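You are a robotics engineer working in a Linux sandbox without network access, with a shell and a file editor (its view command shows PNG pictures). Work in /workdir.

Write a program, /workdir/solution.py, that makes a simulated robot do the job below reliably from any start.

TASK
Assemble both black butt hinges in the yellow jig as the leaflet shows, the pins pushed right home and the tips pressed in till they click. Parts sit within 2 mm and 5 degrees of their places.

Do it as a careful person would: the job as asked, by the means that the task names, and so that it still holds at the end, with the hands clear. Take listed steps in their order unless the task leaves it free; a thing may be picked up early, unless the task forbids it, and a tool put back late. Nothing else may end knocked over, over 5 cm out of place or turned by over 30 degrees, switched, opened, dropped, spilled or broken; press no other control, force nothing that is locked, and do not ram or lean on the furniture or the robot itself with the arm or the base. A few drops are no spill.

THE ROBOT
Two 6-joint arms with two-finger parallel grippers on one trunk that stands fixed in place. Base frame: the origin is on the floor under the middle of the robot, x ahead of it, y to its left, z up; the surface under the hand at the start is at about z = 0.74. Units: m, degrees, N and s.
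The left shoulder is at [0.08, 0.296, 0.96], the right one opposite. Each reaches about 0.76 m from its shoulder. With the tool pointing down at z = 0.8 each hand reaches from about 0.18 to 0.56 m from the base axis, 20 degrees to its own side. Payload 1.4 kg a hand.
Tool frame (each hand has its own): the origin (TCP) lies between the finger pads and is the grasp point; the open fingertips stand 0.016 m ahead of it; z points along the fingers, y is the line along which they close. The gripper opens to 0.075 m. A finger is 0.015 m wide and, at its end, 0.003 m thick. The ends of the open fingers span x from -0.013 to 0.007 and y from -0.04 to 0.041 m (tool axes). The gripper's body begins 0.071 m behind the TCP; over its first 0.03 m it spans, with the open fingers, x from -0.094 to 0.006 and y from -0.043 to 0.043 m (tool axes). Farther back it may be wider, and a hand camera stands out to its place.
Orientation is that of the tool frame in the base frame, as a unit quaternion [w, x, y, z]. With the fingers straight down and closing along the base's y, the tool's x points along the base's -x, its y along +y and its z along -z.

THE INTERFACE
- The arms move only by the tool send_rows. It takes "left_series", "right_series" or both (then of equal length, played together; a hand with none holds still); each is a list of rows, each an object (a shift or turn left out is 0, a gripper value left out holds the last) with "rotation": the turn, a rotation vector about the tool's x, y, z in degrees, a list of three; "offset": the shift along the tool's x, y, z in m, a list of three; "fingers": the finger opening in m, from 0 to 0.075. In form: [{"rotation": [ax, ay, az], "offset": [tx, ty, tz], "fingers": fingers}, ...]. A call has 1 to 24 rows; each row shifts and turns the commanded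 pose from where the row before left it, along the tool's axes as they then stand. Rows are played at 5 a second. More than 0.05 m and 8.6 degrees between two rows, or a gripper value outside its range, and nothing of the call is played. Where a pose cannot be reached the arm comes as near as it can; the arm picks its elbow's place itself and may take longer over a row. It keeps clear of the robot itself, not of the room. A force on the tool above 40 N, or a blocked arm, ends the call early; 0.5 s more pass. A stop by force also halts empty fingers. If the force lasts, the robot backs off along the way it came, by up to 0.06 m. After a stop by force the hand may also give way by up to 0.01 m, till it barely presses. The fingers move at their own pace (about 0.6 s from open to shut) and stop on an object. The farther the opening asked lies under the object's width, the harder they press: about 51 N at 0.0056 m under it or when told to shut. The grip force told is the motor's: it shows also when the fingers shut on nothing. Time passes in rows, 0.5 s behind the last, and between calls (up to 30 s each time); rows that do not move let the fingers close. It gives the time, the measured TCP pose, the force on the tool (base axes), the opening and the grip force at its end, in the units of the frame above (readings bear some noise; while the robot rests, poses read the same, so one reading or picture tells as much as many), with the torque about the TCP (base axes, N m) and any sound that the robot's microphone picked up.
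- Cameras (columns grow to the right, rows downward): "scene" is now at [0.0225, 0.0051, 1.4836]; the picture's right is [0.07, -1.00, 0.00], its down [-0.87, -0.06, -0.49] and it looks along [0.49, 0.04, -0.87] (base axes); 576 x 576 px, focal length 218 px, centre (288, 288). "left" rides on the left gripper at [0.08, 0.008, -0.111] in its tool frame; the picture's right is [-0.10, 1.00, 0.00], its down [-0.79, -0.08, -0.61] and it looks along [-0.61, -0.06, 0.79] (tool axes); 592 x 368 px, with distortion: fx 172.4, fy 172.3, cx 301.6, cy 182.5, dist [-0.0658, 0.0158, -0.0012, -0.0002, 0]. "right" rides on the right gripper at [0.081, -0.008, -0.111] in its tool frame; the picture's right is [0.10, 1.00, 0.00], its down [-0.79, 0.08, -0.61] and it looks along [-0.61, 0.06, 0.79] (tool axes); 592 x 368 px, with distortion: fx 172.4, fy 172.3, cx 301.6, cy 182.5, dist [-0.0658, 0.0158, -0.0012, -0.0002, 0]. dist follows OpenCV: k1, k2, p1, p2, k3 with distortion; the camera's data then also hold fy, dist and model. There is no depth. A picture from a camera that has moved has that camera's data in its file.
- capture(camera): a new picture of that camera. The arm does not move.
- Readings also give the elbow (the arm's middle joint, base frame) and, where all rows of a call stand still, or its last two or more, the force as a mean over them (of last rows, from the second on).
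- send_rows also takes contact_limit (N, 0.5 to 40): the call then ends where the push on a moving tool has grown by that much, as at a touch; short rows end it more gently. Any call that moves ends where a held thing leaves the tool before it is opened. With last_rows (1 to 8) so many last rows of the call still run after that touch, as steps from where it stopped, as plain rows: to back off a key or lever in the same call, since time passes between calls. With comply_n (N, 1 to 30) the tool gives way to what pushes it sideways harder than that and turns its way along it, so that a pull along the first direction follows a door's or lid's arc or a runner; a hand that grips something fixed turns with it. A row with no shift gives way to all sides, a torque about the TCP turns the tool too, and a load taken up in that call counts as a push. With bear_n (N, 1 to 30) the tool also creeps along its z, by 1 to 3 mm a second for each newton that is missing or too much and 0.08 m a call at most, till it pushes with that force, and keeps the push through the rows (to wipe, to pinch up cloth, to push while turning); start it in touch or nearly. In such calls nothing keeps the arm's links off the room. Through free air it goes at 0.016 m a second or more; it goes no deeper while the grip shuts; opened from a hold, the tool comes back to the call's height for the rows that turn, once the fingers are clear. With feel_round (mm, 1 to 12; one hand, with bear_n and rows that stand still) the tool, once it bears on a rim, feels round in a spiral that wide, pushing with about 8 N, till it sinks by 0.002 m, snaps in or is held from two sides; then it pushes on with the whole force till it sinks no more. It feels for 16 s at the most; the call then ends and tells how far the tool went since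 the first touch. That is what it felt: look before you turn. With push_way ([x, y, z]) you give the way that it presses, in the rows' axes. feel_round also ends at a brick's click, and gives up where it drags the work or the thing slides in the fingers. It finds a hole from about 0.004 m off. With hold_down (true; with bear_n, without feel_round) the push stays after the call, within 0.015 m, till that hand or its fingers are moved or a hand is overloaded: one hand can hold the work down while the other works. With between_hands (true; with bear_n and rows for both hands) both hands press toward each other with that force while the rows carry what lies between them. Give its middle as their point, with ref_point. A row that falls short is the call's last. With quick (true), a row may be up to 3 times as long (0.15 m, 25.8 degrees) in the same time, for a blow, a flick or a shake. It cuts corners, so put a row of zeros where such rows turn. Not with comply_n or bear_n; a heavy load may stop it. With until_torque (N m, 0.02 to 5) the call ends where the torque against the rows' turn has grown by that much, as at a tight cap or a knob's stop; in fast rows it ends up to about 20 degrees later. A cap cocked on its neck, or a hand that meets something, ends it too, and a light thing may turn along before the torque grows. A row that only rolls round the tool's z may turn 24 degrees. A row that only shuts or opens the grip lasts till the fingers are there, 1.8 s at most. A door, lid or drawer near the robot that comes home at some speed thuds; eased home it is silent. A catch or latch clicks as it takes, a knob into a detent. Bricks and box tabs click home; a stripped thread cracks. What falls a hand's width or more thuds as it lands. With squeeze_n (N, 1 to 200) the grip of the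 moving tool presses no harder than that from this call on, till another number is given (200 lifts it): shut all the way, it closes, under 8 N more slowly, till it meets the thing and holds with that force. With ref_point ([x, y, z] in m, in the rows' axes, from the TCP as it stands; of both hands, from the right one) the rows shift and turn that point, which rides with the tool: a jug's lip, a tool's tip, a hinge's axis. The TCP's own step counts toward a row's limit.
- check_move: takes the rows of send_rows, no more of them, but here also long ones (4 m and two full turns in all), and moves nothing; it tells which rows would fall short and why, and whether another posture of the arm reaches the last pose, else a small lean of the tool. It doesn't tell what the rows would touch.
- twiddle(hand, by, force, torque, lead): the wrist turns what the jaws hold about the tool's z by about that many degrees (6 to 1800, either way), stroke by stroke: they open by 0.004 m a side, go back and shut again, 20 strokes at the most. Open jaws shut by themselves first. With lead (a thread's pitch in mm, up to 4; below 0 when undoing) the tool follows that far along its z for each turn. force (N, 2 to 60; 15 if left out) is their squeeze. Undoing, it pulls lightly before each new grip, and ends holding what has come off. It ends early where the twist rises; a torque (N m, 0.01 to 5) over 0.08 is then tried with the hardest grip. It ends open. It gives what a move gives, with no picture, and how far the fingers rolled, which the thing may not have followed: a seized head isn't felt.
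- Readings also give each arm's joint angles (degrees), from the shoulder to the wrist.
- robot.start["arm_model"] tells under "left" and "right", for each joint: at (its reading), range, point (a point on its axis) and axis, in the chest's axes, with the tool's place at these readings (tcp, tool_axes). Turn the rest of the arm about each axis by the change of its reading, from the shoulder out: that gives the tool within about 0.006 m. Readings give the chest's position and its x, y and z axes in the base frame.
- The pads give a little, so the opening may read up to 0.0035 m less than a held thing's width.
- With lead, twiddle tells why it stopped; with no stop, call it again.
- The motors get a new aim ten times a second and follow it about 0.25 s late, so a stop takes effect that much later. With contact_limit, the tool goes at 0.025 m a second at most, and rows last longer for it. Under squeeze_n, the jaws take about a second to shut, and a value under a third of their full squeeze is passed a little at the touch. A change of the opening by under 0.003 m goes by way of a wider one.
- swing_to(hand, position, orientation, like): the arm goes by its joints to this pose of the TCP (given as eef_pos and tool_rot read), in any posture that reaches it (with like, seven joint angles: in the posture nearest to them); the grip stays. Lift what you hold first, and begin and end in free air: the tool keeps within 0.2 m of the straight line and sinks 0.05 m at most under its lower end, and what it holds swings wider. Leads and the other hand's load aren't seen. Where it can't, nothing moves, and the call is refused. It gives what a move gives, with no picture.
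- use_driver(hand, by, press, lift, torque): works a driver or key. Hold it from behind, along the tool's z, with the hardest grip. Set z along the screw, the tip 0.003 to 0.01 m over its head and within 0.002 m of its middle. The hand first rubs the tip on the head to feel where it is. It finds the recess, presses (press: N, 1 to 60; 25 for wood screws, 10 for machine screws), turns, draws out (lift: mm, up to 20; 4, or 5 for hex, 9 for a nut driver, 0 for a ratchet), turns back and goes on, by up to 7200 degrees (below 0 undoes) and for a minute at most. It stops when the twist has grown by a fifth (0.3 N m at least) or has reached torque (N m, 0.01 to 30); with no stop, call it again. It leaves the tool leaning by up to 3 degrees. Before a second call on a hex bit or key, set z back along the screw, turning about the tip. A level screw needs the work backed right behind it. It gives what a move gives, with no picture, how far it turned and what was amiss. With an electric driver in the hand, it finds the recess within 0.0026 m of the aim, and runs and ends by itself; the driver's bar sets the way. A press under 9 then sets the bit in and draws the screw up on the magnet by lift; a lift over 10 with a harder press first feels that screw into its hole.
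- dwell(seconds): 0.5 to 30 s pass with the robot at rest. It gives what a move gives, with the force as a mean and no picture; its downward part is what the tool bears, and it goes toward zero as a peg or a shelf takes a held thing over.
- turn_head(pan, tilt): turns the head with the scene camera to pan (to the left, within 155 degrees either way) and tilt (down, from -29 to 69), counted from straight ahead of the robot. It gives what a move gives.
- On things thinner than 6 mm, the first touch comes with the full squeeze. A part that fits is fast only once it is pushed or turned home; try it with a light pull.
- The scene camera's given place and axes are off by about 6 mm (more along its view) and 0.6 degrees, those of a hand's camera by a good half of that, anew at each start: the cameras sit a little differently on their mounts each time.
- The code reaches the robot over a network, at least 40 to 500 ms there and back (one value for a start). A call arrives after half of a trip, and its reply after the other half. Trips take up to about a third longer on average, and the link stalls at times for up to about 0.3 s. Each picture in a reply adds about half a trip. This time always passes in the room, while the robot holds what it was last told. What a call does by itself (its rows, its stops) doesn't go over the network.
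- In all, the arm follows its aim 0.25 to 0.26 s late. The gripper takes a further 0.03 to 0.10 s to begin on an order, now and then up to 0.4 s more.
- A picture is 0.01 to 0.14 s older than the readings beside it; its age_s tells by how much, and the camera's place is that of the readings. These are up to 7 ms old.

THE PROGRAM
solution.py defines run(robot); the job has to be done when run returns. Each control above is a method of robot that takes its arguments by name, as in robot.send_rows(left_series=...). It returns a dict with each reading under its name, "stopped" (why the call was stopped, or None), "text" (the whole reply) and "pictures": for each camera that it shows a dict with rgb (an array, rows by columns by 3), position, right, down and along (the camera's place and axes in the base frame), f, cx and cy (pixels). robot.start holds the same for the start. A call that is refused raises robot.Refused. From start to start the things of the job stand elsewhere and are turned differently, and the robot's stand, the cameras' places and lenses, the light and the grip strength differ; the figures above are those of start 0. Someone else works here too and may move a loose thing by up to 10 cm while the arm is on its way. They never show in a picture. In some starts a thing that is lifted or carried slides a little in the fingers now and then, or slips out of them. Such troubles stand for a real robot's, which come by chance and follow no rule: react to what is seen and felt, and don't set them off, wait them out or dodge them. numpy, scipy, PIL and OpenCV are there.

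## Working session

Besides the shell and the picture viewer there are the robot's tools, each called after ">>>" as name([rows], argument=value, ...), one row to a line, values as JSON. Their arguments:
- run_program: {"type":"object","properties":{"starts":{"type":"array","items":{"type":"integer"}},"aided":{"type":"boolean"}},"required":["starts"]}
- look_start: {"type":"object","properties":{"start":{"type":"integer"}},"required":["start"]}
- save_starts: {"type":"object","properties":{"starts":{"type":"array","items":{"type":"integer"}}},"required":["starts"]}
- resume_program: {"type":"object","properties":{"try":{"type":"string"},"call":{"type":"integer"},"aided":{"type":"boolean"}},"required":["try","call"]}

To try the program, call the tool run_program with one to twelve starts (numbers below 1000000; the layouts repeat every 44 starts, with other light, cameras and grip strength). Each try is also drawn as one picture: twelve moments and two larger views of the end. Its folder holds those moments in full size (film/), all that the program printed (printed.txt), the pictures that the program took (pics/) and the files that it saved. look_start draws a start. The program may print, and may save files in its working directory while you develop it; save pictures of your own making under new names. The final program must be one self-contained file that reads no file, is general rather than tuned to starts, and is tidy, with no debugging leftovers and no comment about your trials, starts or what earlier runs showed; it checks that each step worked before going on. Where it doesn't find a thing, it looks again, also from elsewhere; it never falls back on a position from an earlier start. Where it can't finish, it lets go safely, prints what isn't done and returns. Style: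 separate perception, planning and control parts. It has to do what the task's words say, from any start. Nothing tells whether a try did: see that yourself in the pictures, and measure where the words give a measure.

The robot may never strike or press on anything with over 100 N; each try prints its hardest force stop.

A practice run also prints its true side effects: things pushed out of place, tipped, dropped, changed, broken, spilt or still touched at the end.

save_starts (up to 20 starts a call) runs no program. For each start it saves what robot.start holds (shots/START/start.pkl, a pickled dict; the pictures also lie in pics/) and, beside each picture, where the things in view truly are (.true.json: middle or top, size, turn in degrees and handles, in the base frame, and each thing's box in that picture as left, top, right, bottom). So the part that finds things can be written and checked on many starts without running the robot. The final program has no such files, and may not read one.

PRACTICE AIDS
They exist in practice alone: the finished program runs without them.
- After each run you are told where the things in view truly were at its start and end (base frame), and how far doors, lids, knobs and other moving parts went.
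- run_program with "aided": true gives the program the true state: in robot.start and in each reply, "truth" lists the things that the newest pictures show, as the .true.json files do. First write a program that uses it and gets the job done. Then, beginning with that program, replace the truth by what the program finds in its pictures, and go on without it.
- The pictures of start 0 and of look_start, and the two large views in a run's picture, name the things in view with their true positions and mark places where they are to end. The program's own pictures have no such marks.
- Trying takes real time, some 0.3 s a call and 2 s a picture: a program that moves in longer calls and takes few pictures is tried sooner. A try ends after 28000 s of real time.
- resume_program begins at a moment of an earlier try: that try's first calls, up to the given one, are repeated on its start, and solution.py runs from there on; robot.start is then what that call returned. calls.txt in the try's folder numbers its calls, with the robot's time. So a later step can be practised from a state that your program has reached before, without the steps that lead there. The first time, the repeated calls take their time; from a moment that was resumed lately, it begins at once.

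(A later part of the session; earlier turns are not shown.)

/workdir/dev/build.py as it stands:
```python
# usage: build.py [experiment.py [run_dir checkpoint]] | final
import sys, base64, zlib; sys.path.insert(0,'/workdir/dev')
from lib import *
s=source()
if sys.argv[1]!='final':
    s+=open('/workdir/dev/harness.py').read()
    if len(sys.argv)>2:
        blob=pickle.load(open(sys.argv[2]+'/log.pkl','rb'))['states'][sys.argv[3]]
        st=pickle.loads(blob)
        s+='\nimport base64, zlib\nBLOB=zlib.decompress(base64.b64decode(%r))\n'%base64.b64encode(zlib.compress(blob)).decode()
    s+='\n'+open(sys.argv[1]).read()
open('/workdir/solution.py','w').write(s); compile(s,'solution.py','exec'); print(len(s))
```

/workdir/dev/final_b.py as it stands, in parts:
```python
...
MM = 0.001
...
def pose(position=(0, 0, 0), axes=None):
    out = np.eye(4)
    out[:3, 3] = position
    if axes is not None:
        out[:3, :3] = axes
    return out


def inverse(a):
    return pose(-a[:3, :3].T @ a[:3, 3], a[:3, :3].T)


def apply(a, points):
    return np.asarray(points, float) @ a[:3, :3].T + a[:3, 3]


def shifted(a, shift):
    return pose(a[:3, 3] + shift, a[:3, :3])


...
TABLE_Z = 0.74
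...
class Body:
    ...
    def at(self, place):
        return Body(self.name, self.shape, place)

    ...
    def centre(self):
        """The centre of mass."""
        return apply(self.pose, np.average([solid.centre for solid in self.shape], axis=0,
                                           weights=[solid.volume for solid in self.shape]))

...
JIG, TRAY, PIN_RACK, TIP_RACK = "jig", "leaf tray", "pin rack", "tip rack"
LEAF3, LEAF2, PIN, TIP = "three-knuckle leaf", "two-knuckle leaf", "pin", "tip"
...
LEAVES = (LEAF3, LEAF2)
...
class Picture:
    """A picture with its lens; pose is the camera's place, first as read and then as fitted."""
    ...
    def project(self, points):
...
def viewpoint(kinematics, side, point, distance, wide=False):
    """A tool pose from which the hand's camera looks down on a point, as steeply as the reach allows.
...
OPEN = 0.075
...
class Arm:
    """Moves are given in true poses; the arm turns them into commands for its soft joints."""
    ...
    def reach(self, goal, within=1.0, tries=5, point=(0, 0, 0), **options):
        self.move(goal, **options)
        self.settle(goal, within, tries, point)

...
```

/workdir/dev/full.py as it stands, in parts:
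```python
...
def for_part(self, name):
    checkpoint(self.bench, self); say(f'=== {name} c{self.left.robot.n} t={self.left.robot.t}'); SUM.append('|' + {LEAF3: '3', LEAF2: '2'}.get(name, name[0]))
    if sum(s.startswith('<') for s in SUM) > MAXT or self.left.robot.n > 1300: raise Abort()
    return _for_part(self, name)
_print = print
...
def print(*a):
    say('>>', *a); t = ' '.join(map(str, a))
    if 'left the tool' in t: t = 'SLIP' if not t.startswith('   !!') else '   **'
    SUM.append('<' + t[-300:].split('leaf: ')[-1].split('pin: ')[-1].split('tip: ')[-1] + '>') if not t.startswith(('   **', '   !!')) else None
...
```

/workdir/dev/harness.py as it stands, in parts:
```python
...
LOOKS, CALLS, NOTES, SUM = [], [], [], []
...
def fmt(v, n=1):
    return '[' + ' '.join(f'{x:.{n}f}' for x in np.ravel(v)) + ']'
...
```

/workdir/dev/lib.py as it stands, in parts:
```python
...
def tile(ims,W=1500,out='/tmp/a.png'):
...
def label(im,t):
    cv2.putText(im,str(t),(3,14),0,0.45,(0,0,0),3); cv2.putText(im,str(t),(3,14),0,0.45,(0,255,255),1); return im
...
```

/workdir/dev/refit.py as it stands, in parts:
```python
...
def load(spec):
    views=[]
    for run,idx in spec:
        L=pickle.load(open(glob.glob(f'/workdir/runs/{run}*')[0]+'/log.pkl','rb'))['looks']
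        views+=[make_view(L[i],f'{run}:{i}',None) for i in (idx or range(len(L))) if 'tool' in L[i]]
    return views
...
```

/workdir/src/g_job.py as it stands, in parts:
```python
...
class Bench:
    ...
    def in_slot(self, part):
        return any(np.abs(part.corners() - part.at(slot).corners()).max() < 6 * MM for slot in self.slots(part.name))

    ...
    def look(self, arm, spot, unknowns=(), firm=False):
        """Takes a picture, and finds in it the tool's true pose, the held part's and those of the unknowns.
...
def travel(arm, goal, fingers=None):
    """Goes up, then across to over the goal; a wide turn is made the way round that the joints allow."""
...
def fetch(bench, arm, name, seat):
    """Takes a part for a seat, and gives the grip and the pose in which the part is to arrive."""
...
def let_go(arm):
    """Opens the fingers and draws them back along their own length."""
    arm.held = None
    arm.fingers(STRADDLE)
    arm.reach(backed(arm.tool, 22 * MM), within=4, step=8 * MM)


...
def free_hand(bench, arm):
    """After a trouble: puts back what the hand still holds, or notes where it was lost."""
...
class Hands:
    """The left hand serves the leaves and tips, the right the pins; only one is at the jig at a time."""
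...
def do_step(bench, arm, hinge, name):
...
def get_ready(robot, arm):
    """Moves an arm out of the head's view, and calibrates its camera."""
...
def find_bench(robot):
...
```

```bash
cd /workdir; cat > dev/gather_tail.py <<'E'

# ---- data: tips and pins let go at the jig, pictures of them with the truth
_sightings = sightings
def sightings(bench, arm, name):
    for part in _sightings(bench, arm, name):
        if bench.in_slot(part): yield part
def gather(robot):
    arms = [Arm(robot, name) for name in ("left", "right")]
    for arm in arms: get_ready(robot, arm)
    bench = find_bench(robot); hands = Hands(bench, *arms)
    rng = np.random.default_rng(int(abs(robot.start['right_eef_pos'][0] * 1e4) + abs(robot.start['left_force'][0] * 10)))
    for name in LEAVES:
        try: do_step(bench, hands.for_part(name), bench.hinges[0], name)
        except Trouble as t: print(t); free_hand(bench, hands.busy)
    jig = bench.fixtures[JIG].pose[:3, 3]; true_jig = np.r_[np.round((jig[:2] - (0.45, 0.03)) / 0.05) * 0.05 + (0.45, 0.03), TABLE_Z]
    for name in (TIP, PIN):
        arm = hands.for_part(name)
        for hinge in bench.hinges:
            try:
                seat = hinge.place @ pose((0, {PIN: -0.05, TIP: 0.05}[name], 0))
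                bench.lost.clear(); bench.loose = [b for b in bench.loose if bench.in_slot(b)]
                grip, arrival = fetch(bench, arm, name, seat)
                short = rng.uniform(0.011, 0.019) if name == TIP else rng.choice([0.055, 0.1])
                goal = shifted(arrival, short * arm.side * Y) @ inverse(arm.hold)
                travel(arm, goal); bench.look(arm, seat[:3, 3], firm=True)
                if short != 0.055 and rng.random() < 0.6: arm.reach(shifted(goal, 0.003 * Z), within=2, step=6 * MM)
                spot = arm.held.at(arm.tool @ arm.hold).centre(); let_go(arm); spot[2] = TABLE_Z + 0.022
                for k, (d, wide, dx) in enumerate(((0.22, True, 0), (0.22, True, -0.07), (0.13, False, 0), (0.14, True, 0))):
                    travel(arm, shifted(viewpoint(arm.kinematics, arm.side, spot, d, wide=wide), dx * X), fingers=OPEN)
                    bench.look(arm, spot); LOOKS[-1]['data'] = (name, k)
                    if k == 0: SUM.append(name + ' '.join(fmt((t['centre'] - true_jig) * 1000, 0).replace(' ', ',') for t in robot.truth if name in t['name'] and np.linalg.norm(t['centre'] - true_jig) < 0.2))
            except Trouble as t: print(t); free_hand(bench, arm)
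@guarded
def _go(robot):
    gather(robot)
def run(robot):
    _go(robot); open('notes.txt', 'w').write('\n'.join(NOTES) + '\n'); _print(' '.join(s for s in SUM if s[:3] in ('tip', 'pin') or s[0] == '<'), f'calls={len(CALLS)}')
E
cat dev/full.py dev/gather_tail.py > /tmp/exp.py; python3 dev/build.py /tmp/exp.py
```

```text
110426
```

>>> run_program(starts=[2100,2101,2102,2103,2104,2105,2106,2107,2108,2109,2110,2111], aided=true)

```text
start 2100: the program ran to its end; ended at 361 s after 218 calls; force stops 0; side effects: none; picture: runs/045_start2100/film.png
truly, at the start (base frame, m): three-knuckle leaf middle [0.497, 0.347, 0.764], turned 8.0 degrees; two-knuckle leaf middle [0.414, 0.347, 0.764], turned 179.0 degrees; button-head pin middle [0.431, -0.352, 0.764], turned 10.0 degrees; three-knuckle leaf middle [0.497, 0.213, 0.764], turned 8.0 degrees; two-knuckle leaf middle [0.414, 0.213, 0.764], turned 179.0 degrees; button-head pin middle [0.479, -0.352, 0.764], turned 10.0 degrees; button tip middle [0.315, 0.246, 0.763], turned 90.0 degrees; button tip middle [0.315, 0.19, 0.763], turned 90.0 degrees; leaflet middle [0.698, -0.049, 0.873], turned -96.0 degrees
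truly, at the end (base frame, m): three-knuckle leaf middle [0.497, 0.347, 0.764], turned 8.0 degrees; two-knuckle leaf middle [0.414, 0.347, 0.764], turned 179.0 degrees; button-head pin middle [0.522, -0.078, 0.767], turned 156.0 degrees; three-knuckle leaf middle [0.524, -0.02, 0.77], turned -8.0 degrees; two-knuckle leaf middle [0.49, -0.02, 0.77], turned -179.0 degrees; button-head pin middle [0.386, -0.131, 0.749], turned 16.0 degrees; button tip middle [0.387, 0.053, 0.755], turned 179.0 degrees; button tip middle [0.509, 0.051, 0.755], turned 2.0 degrees; leaflet middle [0.698, -0.049, 0.873], turned -96.0 degrees
<the leaf tray is not to be seen> tip[59,71,15] tip[-63,73,15] [59,71,15] pin[72,-58,27] pin[72,-58,27] [-64,-111,9] calls=218

start 2101: the program ran to its end; ended at 331 s after 227 calls; force stops 0; side effects: none; picture: runs/045_start2101/film.png
truly, at the start (base frame, m): three-knuckle leaf middle [0.597, 0.397, 0.764], turned 8.0 degrees; two-knuckle leaf middle [0.514, 0.397, 0.764], turned 179.0 degrees; button-head pin middle [0.531, -0.302, 0.764], turned 10.0 degrees; three-knuckle leaf middle [0.597, 0.263, 0.764], turned 8.0 degrees; two-knuckle leaf middle [0.514, 0.263, 0.764], turned 179.0 degrees; button-head pin middle [0.579, -0.302, 0.764], turned 10.0 degrees; button tip middle [0.415, 0.296, 0.763], turned 90.0 degrees; button tip middle [0.415, 0.24, 0.763], turned 90.0 degrees
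truly, at the end (base frame, m): three-knuckle leaf middle [0.597, 0.397, 0.764], turned 8.0 degrees; two-knuckle leaf middle [0.514, 0.397, 0.764], turned 179.0 degrees; button-head pin middle [0.616, -0.086, 0.749], turned -180.0 degrees; three-knuckle leaf middle [0.625, 0.03, 0.77], turned 0.0 degrees; two-knuckle leaf middle [0.591, 0.03, 0.771], turned -180.0 degrees; button-head pin middle [0.486, -0.037, 0.762], turned 121.0 degrees; button tip middle [0.484, 0.099, 0.755], turned 0.0 degrees; button tip middle [0.603, 0.097, 0.755], turned -179.0 degrees; leaflet middle [0.795, 0.077, 0.873], turned -94.0 degrees
tip[53,67,15] tip[-66,69,15] [53,67,15] pin[66,-116,9] pin[66,-116,9] [-64,-67,22] calls=227

start 2102: the program ran to its end; ended at 417 s after 221 calls; force stops 0; side effects: none; picture: runs/045_start2102/film.png
truly, at the start (base frame, m): three-knuckle leaf middle [0.447, 0.397, 0.764], turned 8.0 degrees; two-knuckle leaf middle [0.364, 0.397, 0.764], turned 179.0 degrees; button-head pin middle [0.381, -0.302, 0.764], turned 10.0 degrees; three-knuckle leaf middle [0.447, 0.263, 0.764], turned 8.0 degrees; two-knuckle leaf middle [0.364, 0.263, 0.764], turned 179.0 degrees; button-head pin middle [0.429, -0.302, 0.764], turned 10.0 degrees; button tip middle [0.265, 0.296, 0.763], turned 90.0 degrees; button tip middle [0.265, 0.24, 0.763], turned 90.0 degrees; leaflet middle [0.635, 0.031, 0.873], turned -100.0 degrees
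truly, at the end (base frame, m): three-knuckle leaf middle [0.447, 0.397, 0.764], turned 8.0 degrees; two-knuckle leaf middle [0.364, 0.397, 0.764], turned 179.0 degrees; button-head pin middle [0.326, -0.162, 0.745], turned 27.0 degrees; three-knuckle leaf middle [0.474, 0.03, 0.77], turned 16.0 degrees; two-knuckle leaf middle [0.44, 0.03, 0.77], turned -180.0 degrees; button-head pin middle [0.334, -0.079, 0.75], turned 17.0 degrees; button tip middle [0.336, 0.101, 0.755], turned 180.0 degrees; button tip middle [0.439, 0.099, 0.755], turned -180.0 degrees; leaflet middle [0.635, 0.031, 0.873], turned -100.0 degrees
tip[39,69,15] tip[-64,71,15] [39,69,15] pin pin[-66,-109,10] calls=221

start 2103: the program ran to its end; ended at 378 s after 219 calls; force stops 0; side effects: none; picture: runs/045_start2103/film.png
truly, at the start (base frame, m): three-knuckle leaf middle [0.447, 0.297, 0.764], turned 8.0 degrees; two-knuckle leaf middle [0.364, 0.297, 0.764], turned 179.0 degrees; button-head pin middle [0.381, -0.402, 0.764], turned 10.0 degrees; three-knuckle leaf middle [0.447, 0.163, 0.764], turned 8.0 degrees; two-knuckle leaf middle [0.364, 0.163, 0.764], turned 179.0 degrees; button-head pin middle [0.429, -0.402, 0.764], turned 10.0 degrees; button tip middle [0.265, 0.196, 0.763], turned 90.0 degrees; button tip middle [0.265, 0.14, 0.763], turned 90.0 degrees; leaflet middle [0.663, 0.023, 0.873], turned -91.0 degrees
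truly, at the end (base frame, m): three-knuckle leaf middle [0.447, 0.297, 0.764], turned 8.0 degrees; two-knuckle leaf middle [0.364, 0.297, 0.764], turned 179.0 degrees; button-head pin middle [0.457, -0.184, 0.749], turned 15.0 degrees; three-knuckle leaf middle [0.474, -0.07, 0.77], turned 5.0 degrees; two-knuckle leaf middle [0.44, -0.07, 0.77], turned 179.0 degrees; button-head pin middle [0.342, -0.179, 0.75], turned 163.0 degrees; button tip middle [0.336, 0.002, 0.755], turned -179.0 degrees; button tip middle [0.445, -0.001, 0.755], turned -177.0 degrees; leaflet middle [0.663, 0.023, 0.873], turned -91.0 degrees
tip[45,69,15] tip[-64,72,15] [45,69,15] pin[57,-114,9] pin[57,-114,9] [-58,-109,10] calls=219

start 2104: the program ran to its end; ended at 399 s after 251 calls; force stops 0; side effects: none; picture: runs/045_start2104/film.png
truly, at the start (base frame, m): three-knuckle leaf middle [0.497, 0.297, 0.764], turned 8.0 degrees; two-knuckle leaf middle [0.414, 0.297, 0.764], turned 179.0 degrees; button-head pin middle [0.431, -0.402, 0.764], turned 10.0 degrees; three-knuckle leaf middle [0.497, 0.163, 0.764], turned 8.0 degrees; two-knuckle leaf middle [0.414, 0.163, 0.764], turned 179.0 degrees; button-head pin middle [0.479, -0.402, 0.764], turned 10.0 degrees; button tip middle [0.315, 0.196, 0.763], turned 90.0 degrees; button tip middle [0.315, 0.14, 0.763], turned 90.0 degrees; leaflet middle [0.68, -0.017, 0.873], turned -79.0 degrees
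truly, at the end (base frame, m): three-knuckle leaf middle [0.497, 0.297, 0.764], turned 8.0 degrees; two-knuckle leaf middle [0.414, 0.297, 0.764], turned 179.0 degrees; button-head pin middle [0.482, -0.214, 0.745], turned 7.0 degrees; three-knuckle leaf middle [0.525, -0.07, 0.77], turned -12.0 degrees; two-knuckle leaf middle [0.491, -0.07, 0.77], turned -179.0 degrees; button-head pin middle [0.385, -0.18, 0.75], turned 16.0 degrees; button tip middle [0.392, 0.001, 0.755], turned 0.0 degrees; button tip middle [0.491, -0.002, 0.755], turned -180.0 degrees; leaflet middle [0.68, -0.017, 0.873], turned -79.0 degrees
tip[41,68,15] tip[-58,71,15] [41,68,15] pin[32,-144,5] pin[32,-144,5] [-65,-110,10] calls=251

start 2105: the program ran to its end; ended at 284 s after 185 calls; force stops 0; side effects: none; picture: runs/045_start2105/film.png
truly, at the start (base frame, m): three-knuckle leaf middle [0.447, 0.447, 0.764], turned 8.0 degrees; two-knuckle leaf middle [0.364, 0.447, 0.764], turned 179.0 degrees; button-head pin middle [0.381, -0.252, 0.764], turned 10.0 degrees; three-knuckle leaf middle [0.447, 0.313, 0.764], turned 8.0 degrees; two-knuckle leaf middle [0.364, 0.313, 0.764], turned 179.0 degrees; button-head pin middle [0.429, -0.252, 0.764], turned 10.0 degrees; button tip middle [0.265, 0.346, 0.763], turned 90.0 degrees; button tip middle [0.265, 0.29, 0.763], turned 90.0 degrees; leaflet middle [0.647, 0.011, 0.873], turned -86.0 degrees
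truly, at the end (base frame, m): three-knuckle leaf middle [0.447, 0.447, 0.764], turned 8.0 degrees; two-knuckle leaf middle [0.364, 0.447, 0.764], turned 179.0 degrees; button-head pin middle [0.455, -0.028, 0.75], turned 164.0 degrees; three-knuckle leaf middle [0.473, 0.08, 0.77], turned 0.0 degrees; two-knuckle leaf middle [0.426, 0.208, 0.754], turned 13.0 degrees; button-head pin middle [0.346, 0.005, 0.76], turned 149.0 degrees; button tip middle [0.336, 0.152, 0.755], turned 180.0 degrees; button tip middle [0.454, 0.147, 0.755], turned -180.0 degrees; leaflet middle [0.647, 0.011, 0.873], turned -86.0 degrees
<SLIP> tip[54,67,15] tip[-64,72,15] [54,67,15] pin[55,-108,10] pin[55,-108,10] [-54,-75,20] calls=185

start 2106: the program ran to its end; ended at 349 s after 231 calls; force stops 0; side effects: none; picture: runs/045_start2106/film.png
truly, at the start (base frame, m): three-knuckle leaf middle [0.597, 0.297, 0.764], turned 8.0 degrees; two-knuckle leaf middle [0.514, 0.297, 0.764], turned 179.0 degrees; button-head pin middle [0.531, -0.402, 0.764], turned 10.0 degrees; three-knuckle leaf middle [0.597, 0.163, 0.764], turned 8.0 degrees; two-knuckle leaf middle [0.514, 0.163, 0.764], turned 179.0 degrees; button-head pin middle [0.579, -0.402, 0.764], turned 10.0 degrees; button tip middle [0.415, 0.196, 0.763], turned 90.0 degrees; button tip middle [0.415, 0.14, 0.763], turned 90.0 degrees
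truly, at the end (base frame, m): three-knuckle leaf middle [0.597, 0.297, 0.764], turned 8.0 degrees; two-knuckle leaf middle [0.514, 0.297, 0.764], turned 179.0 degrees; button-head pin middle [0.606, -0.178, 0.75], turned -178.0 degrees; three-knuckle leaf middle [0.624, -0.07, 0.77], turned 0.0 degrees; two-knuckle leaf middle [0.59, -0.07, 0.771], turned -180.0 degrees; button-head pin middle [0.487, -0.142, 0.761], turned 133.0 degrees; button tip middle [0.469, 0.003, 0.755], turned -180.0 degrees; button tip middle [0.645, 0.012, 0.755], turned 60.0 degrees; leaflet middle [0.777, -0.096, 0.873], turned -90.0 degrees
tip[95,82,15] tip[-81,73,15] [95,82,15] pin[56,-108,10] pin[56,-108,10] [-63,-72,21] calls=231

start 2107: the program ran to its end; ended at 322 s after 214 calls; force stops 0; side effects: none; picture: runs/045_start2107/film.png
truly, at the start (base frame, m): three-knuckle leaf middle [0.447, 0.247, 0.764], turned 8.0 degrees; two-knuckle leaf middle [0.364, 0.247, 0.764], turned 179.0 degrees; button-head pin middle [0.381, -0.452, 0.764], turned 10.0 degrees; three-knuckle leaf middle [0.447, 0.113, 0.764], turned 8.0 degrees; two-knuckle leaf middle [0.364, 0.113, 0.764], turned 179.0 degrees; button-head pin middle [0.429, -0.452, 0.764], turned 10.0 degrees; button tip middle [0.265, 0.146, 0.763], turned 90.0 degrees; button tip middle [0.265, 0.09, 0.763], turned 90.0 degrees; leaflet middle [0.637, 0.01, 0.873], turned -81.0 degrees
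truly, at the end (base frame, m): three-knuckle leaf middle [0.447, 0.247, 0.764], turned 8.0 degrees; two-knuckle leaf middle [0.364, 0.247, 0.764], turned 179.0 degrees; button-head pin middle [0.452, -0.232, 0.749], turned 164.0 degrees; three-knuckle leaf middle [0.474, -0.12, 0.77], turned 5.0 degrees; two-knuckle leaf middle [0.441, -0.12, 0.77], turned -180.0 degrees; button-head pin middle [0.335, -0.231, 0.749], turned 165.0 degrees; button tip middle [0.316, -0.055, 0.754], turned -176.0 degrees; button tip middle [0.442, -0.054, 0.755], turned 179.0 degrees; leaflet middle [0.637, 0.01, 0.873], turned -81.0 degrees
tip[42,66,15] tip[-84,65,14] [42,66,15] pin[52,-112,9] pin[52,-112,9] [-65,-111,9] calls=214

start 2108: the program ran to its end; ended at 325 s after 223 calls; force stops 0; side effects: none; picture: runs/045_start2108/film.png
truly, at the start (base frame, m): three-knuckle leaf middle [0.497, 0.247, 0.764], turned 8.0 degrees; two-knuckle leaf middle [0.414, 0.247, 0.764], turned 179.0 degrees; button-head pin middle [0.431, -0.452, 0.764], turned 10.0 degrees; three-knuckle leaf middle [0.497, 0.113, 0.764], turned 8.0 degrees; two-knuckle leaf middle [0.414, 0.113, 0.764], turned 179.0 degrees; button-head pin middle [0.479, -0.452, 0.764], turned 10.0 degrees; button tip middle [0.315, 0.146, 0.763], turned 90.0 degrees; button tip middle [0.315, 0.09, 0.763], turned 90.0 degrees; leaflet middle [0.679, -0.149, 0.873], turned -88.0 degrees
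truly, at the end (base frame, m): three-knuckle leaf middle [0.497, 0.247, 0.764], turned 8.0 degrees; two-knuckle leaf middle [0.414, 0.247, 0.764], turned 179.0 degrees; button-head pin middle [0.507, -0.231, 0.749], turned 164.0 degrees; three-knuckle leaf middle [0.525, -0.12, 0.77], turned -7.0 degrees; two-knuckle leaf middle [0.492, -0.12, 0.77], turned 180.0 degrees; button-head pin middle [0.389, -0.192, 0.761], turned 54.0 degrees; button tip middle [0.393, -0.053, 0.755], turned 0.0 degrees; button tip middle [0.505, -0.049, 0.755], turned -180.0 degrees; leaflet middle [0.679, -0.149, 0.873], turned -88.0 degrees
tip[55,71,15] tip[-57,67,15] [55,71,15] pin[57,-111,9] pin[57,-111,9] [-61,-72,21] calls=223

start 2109: the program ran to its end; ended at 295 s after 189 calls; force stops 0; side effects: none; picture: runs/045_start2109/film.png
truly, at the start (base frame, m): three-knuckle leaf middle [0.597, 0.297, 0.764], turned 8.0 degrees; two-knuckle leaf middle [0.516, 0.298, 0.764], turned 178.0 degrees; button-head pin middle [0.531, -0.402, 0.764], turned 10.0 degrees; three-knuckle leaf middle [0.597, 0.163, 0.764], turned 8.0 degrees; two-knuckle leaf middle [0.514, 0.163, 0.764], turned 179.0 degrees; button-head pin middle [0.579, -0.402, 0.764], turned 10.0 degrees; button tip middle [0.415, 0.196, 0.763], turned 90.0 degrees; button tip middle [0.415, 0.14, 0.763], turned 90.0 degrees
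truly, at the end (base frame, m): three-knuckle leaf middle [0.597, 0.297, 0.764], turned 8.0 degrees; two-knuckle leaf middle [0.516, 0.298, 0.764], turned 178.0 degrees; button-head pin middle [0.482, -0.18, 0.75], turned 18.0 degrees; three-knuckle leaf middle [0.624, -0.07, 0.77], turned 6.0 degrees; two-knuckle leaf middle [0.513, 0.166, 0.765], turned -178.0 degrees; button-head pin middle [0.579, -0.402, 0.764], turned 10.0 degrees; button tip middle [0.488, -0.001, 0.755], turned 180.0 degrees; button tip middle [0.614, 0.028, 0.747], turned -1.0 degrees; leaflet middle [0.795, -0.052, 0.873], turned -98.0 degrees
<SLIP> tip[64,98,7] tip[-62,69,15] [64,98,7] <SLIP> pin[-68,-110,10] calls=189

start 2110: the program ran to its end; ended at 382 s after 236 calls; force stops 0; side effects: none; picture: runs/045_start2110/film.png
truly, at the start (base frame, m): three-knuckle leaf middle [0.597, 0.297, 0.764], turned 8.0 degrees; two-knuckle leaf middle [0.514, 0.297, 0.764], turned 179.0 degrees; button-head pin middle [0.531, -0.402, 0.764], turned 10.0 degrees; three-knuckle leaf middle [0.597, 0.163, 0.764], turned 8.0 degrees; two-knuckle leaf middle [0.514, 0.163, 0.764], turned 179.0 degrees; button-head pin middle [0.579, -0.402, 0.764], turned 10.0 degrees; button tip middle [0.415, 0.196, 0.763], turned 90.0 degrees; button tip middle [0.415, 0.14, 0.763], turned 90.0 degrees
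truly, at the end (base frame, m): three-knuckle leaf middle [0.597, 0.297, 0.764], turned 8.0 degrees; two-knuckle leaf middle [0.514, 0.297, 0.764], turned 179.0 degrees; button-head pin middle [0.621, -0.176, 0.75], turned -4.0 degrees; three-knuckle leaf middle [0.625, -0.07, 0.77], turned 0.0 degrees; two-knuckle leaf middle [0.59, -0.07, 0.771], turned -180.0 degrees; button-head pin middle [0.489, -0.146, 0.76], turned 126.0 degrees; button tip middle [0.486, -0.003, 0.755], turned 175.0 degrees; button tip middle [0.639, 0.08, 0.747], turned 89.0 degrees; leaflet middle [0.797, -0.044, 0.873], turned -85.0 degrees
tip[89,150,7] tip[-64,67,15] [89,150,7] pin[71,-106,10] pin[71,-106,10] [-61,-76,20] calls=236

start 2111: the program ran to its end; ended at 325 s after 227 calls; force stops 0; side effects: none; picture: runs/045_start2111/film.png
truly, at the start (base frame, m): three-knuckle leaf middle [0.497, 0.297, 0.764], turned 8.0 degrees; two-knuckle leaf middle [0.414, 0.297, 0.764], turned 179.0 degrees; button-head pin middle [0.431, -0.402, 0.764], turned 10.0 degrees; three-knuckle leaf middle [0.497, 0.163, 0.764], turned 8.0 degrees; two-knuckle leaf middle [0.414, 0.163, 0.764], turned 179.0 degrees; button-head pin middle [0.479, -0.402, 0.764], turned 10.0 degrees; button tip middle [0.315, 0.196, 0.763], turned 90.0 degrees; button tip middle [0.315, 0.14, 0.763], turned 90.0 degrees; leaflet middle [0.692, -0.048, 0.873], turned -93.0 degrees
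truly, at the end (base frame, m): three-knuckle leaf middle [0.497, 0.297, 0.764], turned 8.0 degrees; two-knuckle leaf middle [0.414, 0.297, 0.764], turned 179.0 degrees; button-head pin middle [0.52, -0.131, 0.766], turned 140.0 degrees; three-knuckle leaf middle [0.524, -0.07, 0.77], turned -10.0 degrees; two-knuckle leaf middle [0.49, -0.07, 0.77], turned -180.0 degrees; button-head pin middle [0.399, -0.139, 0.761], turned 160.0 degrees; button tip middle [0.385, 0.002, 0.755], turned 0.0 degrees; button tip middle [0.506, -0.002, 0.755], turned 0.0 degrees; leaflet middle [0.692, -0.048, 0.873], turned -93.0 degrees
tip[56,68,15] tip[-65,72,15] [56,68,15] pin[70,-61,26] pin[70,-61,26] [-51,-69,21] calls=227
```

```bash
cd /workdir; python3 dev/build.py final; cmp solution.py dev/final_b.py && echo "final restored"; rm -rf dev/src_b; cp -r src dev/src_b; ls -d runs/045*; cat > dev/t_brass.py <<'E'
import sys; sys.path.insert(0,'/workdir/dev')
from relook import *
def data(run='045'):
    for d in sorted(glob.glob(f'/workdir/runs/{run}*')):
        L=pickle.load(open(d+'/log.pkl','rb'))['looks']
        for i,r in enumerate(L):
            if 'data' in r and 'tool' in r: yield d[-4:],i,r
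def truths(r,name):
    jig=r['scene0'][0][1]; true_jig=np.r_[np.round((jig[:2,3]-(0.45,0.03))/0.05)*0.05+(0.45,0.03),TABLE_Z]
    return [(apply(jig,np.array(t['centre'])-true_jig),np.array(t['centre'])-true_jig,t) for t in r['truth'] if name in t['name'] and np.linalg.norm(np.array(t['centre'])-true_jig)<0.22]
if __name__=='__main__':
    name,k=sys.argv[1],int(sys.argv[2]); ims=[]
    for s,i,r in data():
        if r['data']!=(name,k): continue
        p=Picture(r['shot']); p.pose=r['tool']@r['mount']
        T=truths(r,name)
        if not T: continue
        c,rel,t=min(T,key=lambda t:np.linalg.norm(t[0]-r['spot']))
        if not ims: print(t)
        x,y=p.project(c).astype(int); h=22 if name=='tip' else 55
        im=cv2.getRectSubPix(np.clip(p.rgb,0,255).astype(np.uint8),(2*h,2*h),(float(x),float(y)))[:,:,::-1]
        ims.append(label(cv2.resize(np.ascontiguousarray(im),(245,245),interpolation=cv2.INTER_CUBIC),f'{s} L{i}'))
    tile(ims)
E
python3 dev/t_brass.py tip 0
```

```text
97493
final restored
runs/045_start2100
runs/045_start2101
runs/045_start2102
runs/045_start2103
runs/045_start2104
runs/045_start2105
runs/045_start2106
runs/045_start2107
runs/045_start2108
runs/045_start2109
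runs/045_start2110
runs/045_start2111
{'name': 'button tip', 'centre': [0.509, 0.051, 0.755], 'size': [0.013, 0.013, 0.023], 'yaw': 2.0, 'tilt': 90, 'foot_top_z': [0.746, 0.763]}
```

View /tmp/a.png

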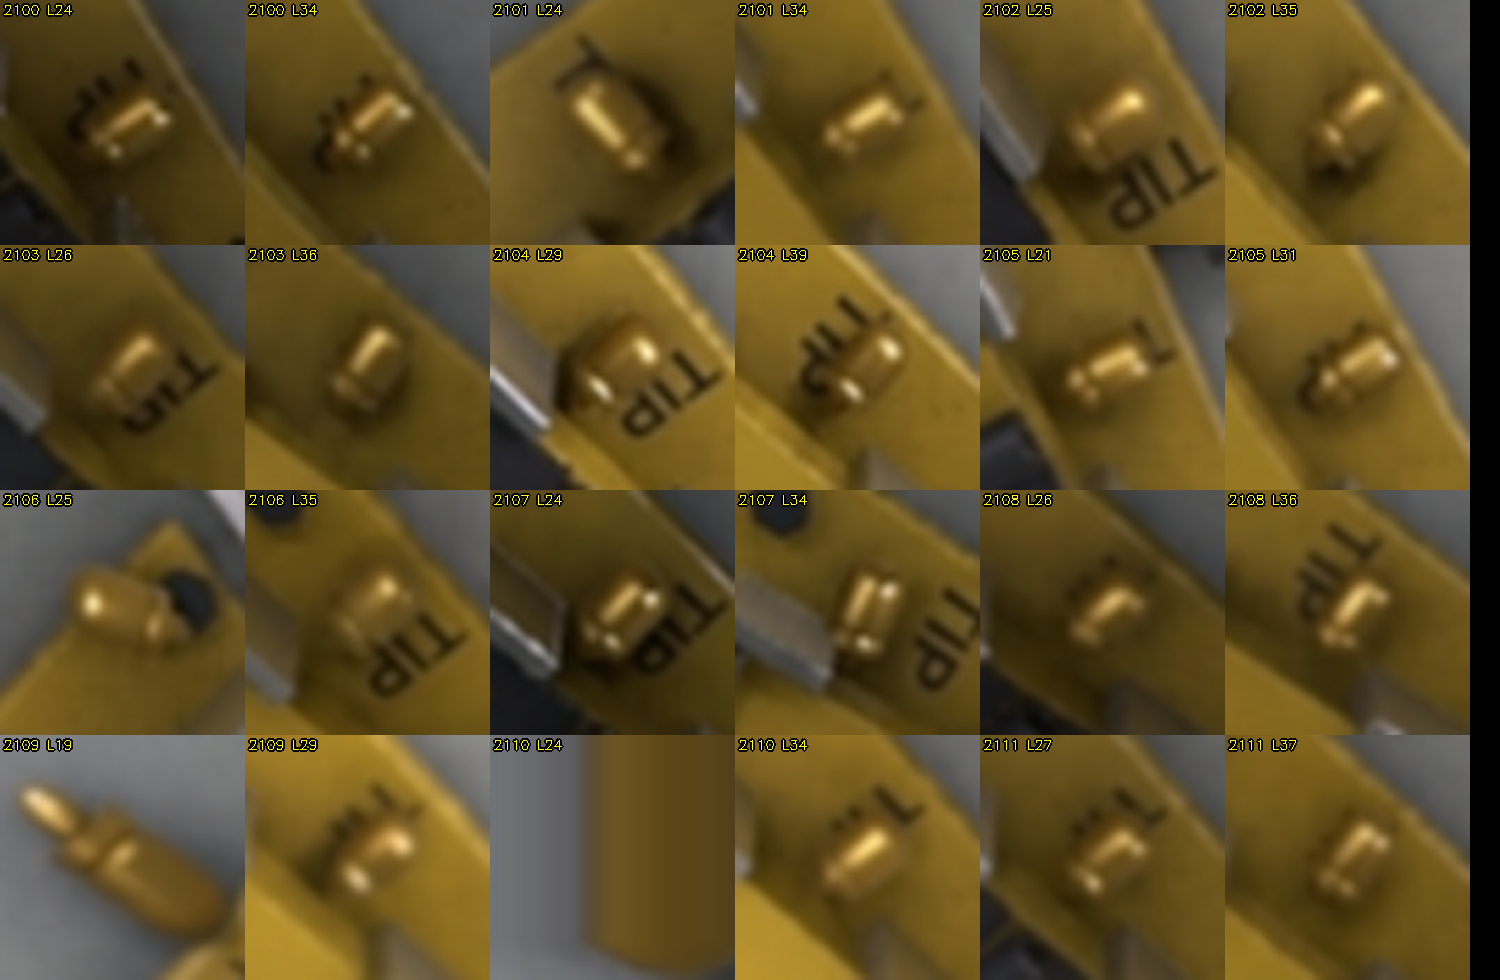

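```bash
cd /workdir; cat > dev/t_brass2.py <<'E'
import sys; sys.path.insert(0,'/workdir/dev')
from t_brass import *
def feat(rgb,k,s=0.8):
    rgb=cv2.GaussianBlur(rgb,(0,0),s)+8
    return (1-rgb[...,1]/rgb[...,0])-k*(1-rgb[...,2]/rgb[...,0])
name,kk=sys.argv[1],int(sys.argv[2]); K=float(sys.argv[3]); ims=[]
for s,i,r in data():
    if r['data']!=(name,kk): continue
    p=Picture(r['shot']); p.pose=r['tool']@r['mount']
    T=truths(r,name)
    if not T: continue
    c,rel,t=min(T,key=lambda t:np.linalg.norm(t[0]-r['spot']))
    x,y=p.project(c).astype(int); h=45 if name=='tip' else 70
    f=feat(p.rgb,K); yel=p.look[...,1]>0.55
    f=f-np.median(f[yel]); f[p.look[...,1]<0.2]=-0.02
    g=np.clip(100+f*1500,0,255).astype(np.uint8)
    im=cv2.getRectSubPix(np.dstack([g]*3),(2*h,2*h),(float(x),float(y)))
    ims.append(label(cv2.resize(np.ascontiguousarray(im),(245,245),interpolation=cv2.INTER_CUBIC),f'{s} L{i}'))
tile(ims)
E
python3 dev/t_brass2.py tip 0 0.3
```

```text
(no output)
```

View /tmp/a.png

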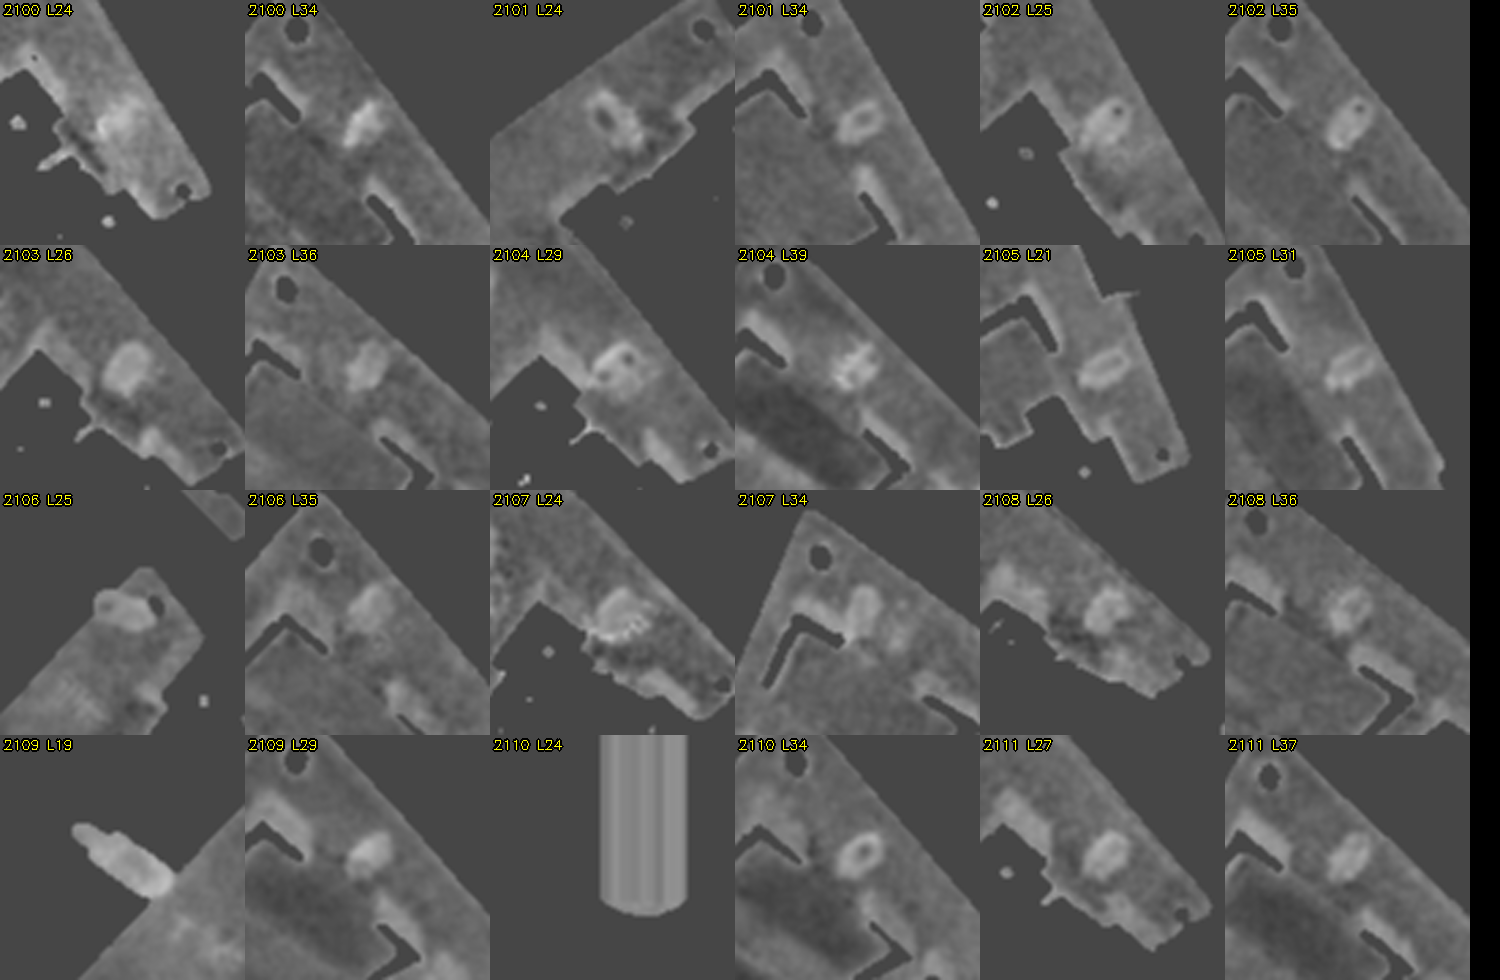

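```bash
cd /workdir; python3 dev/t_brass2.py tip 2 0.28; cp /tmp/a.png /tmp/b.png; python3 dev/t_brass.py pin 0; cp /tmp/a.png /tmp/c.png; python3 dev/t_brass2.py pin 0 0.28; python3 -c "
import cv2,numpy as np
a,c=cv2.imread('/tmp/a.png'),cv2.imread('/tmp/c.png'); cv2.imwrite('/tmp/c.png',np.vstack([c[:735],a[:735]]))"
```

```text
{'name': 'button-head pin', 'centre': [0.522, -0.078, 0.767], 'size': [0.013, 0.013, 0.109], 'yaw': 156.0, 'tilt': 114, 'foot_top_z': [0.736, 0.797]}
```

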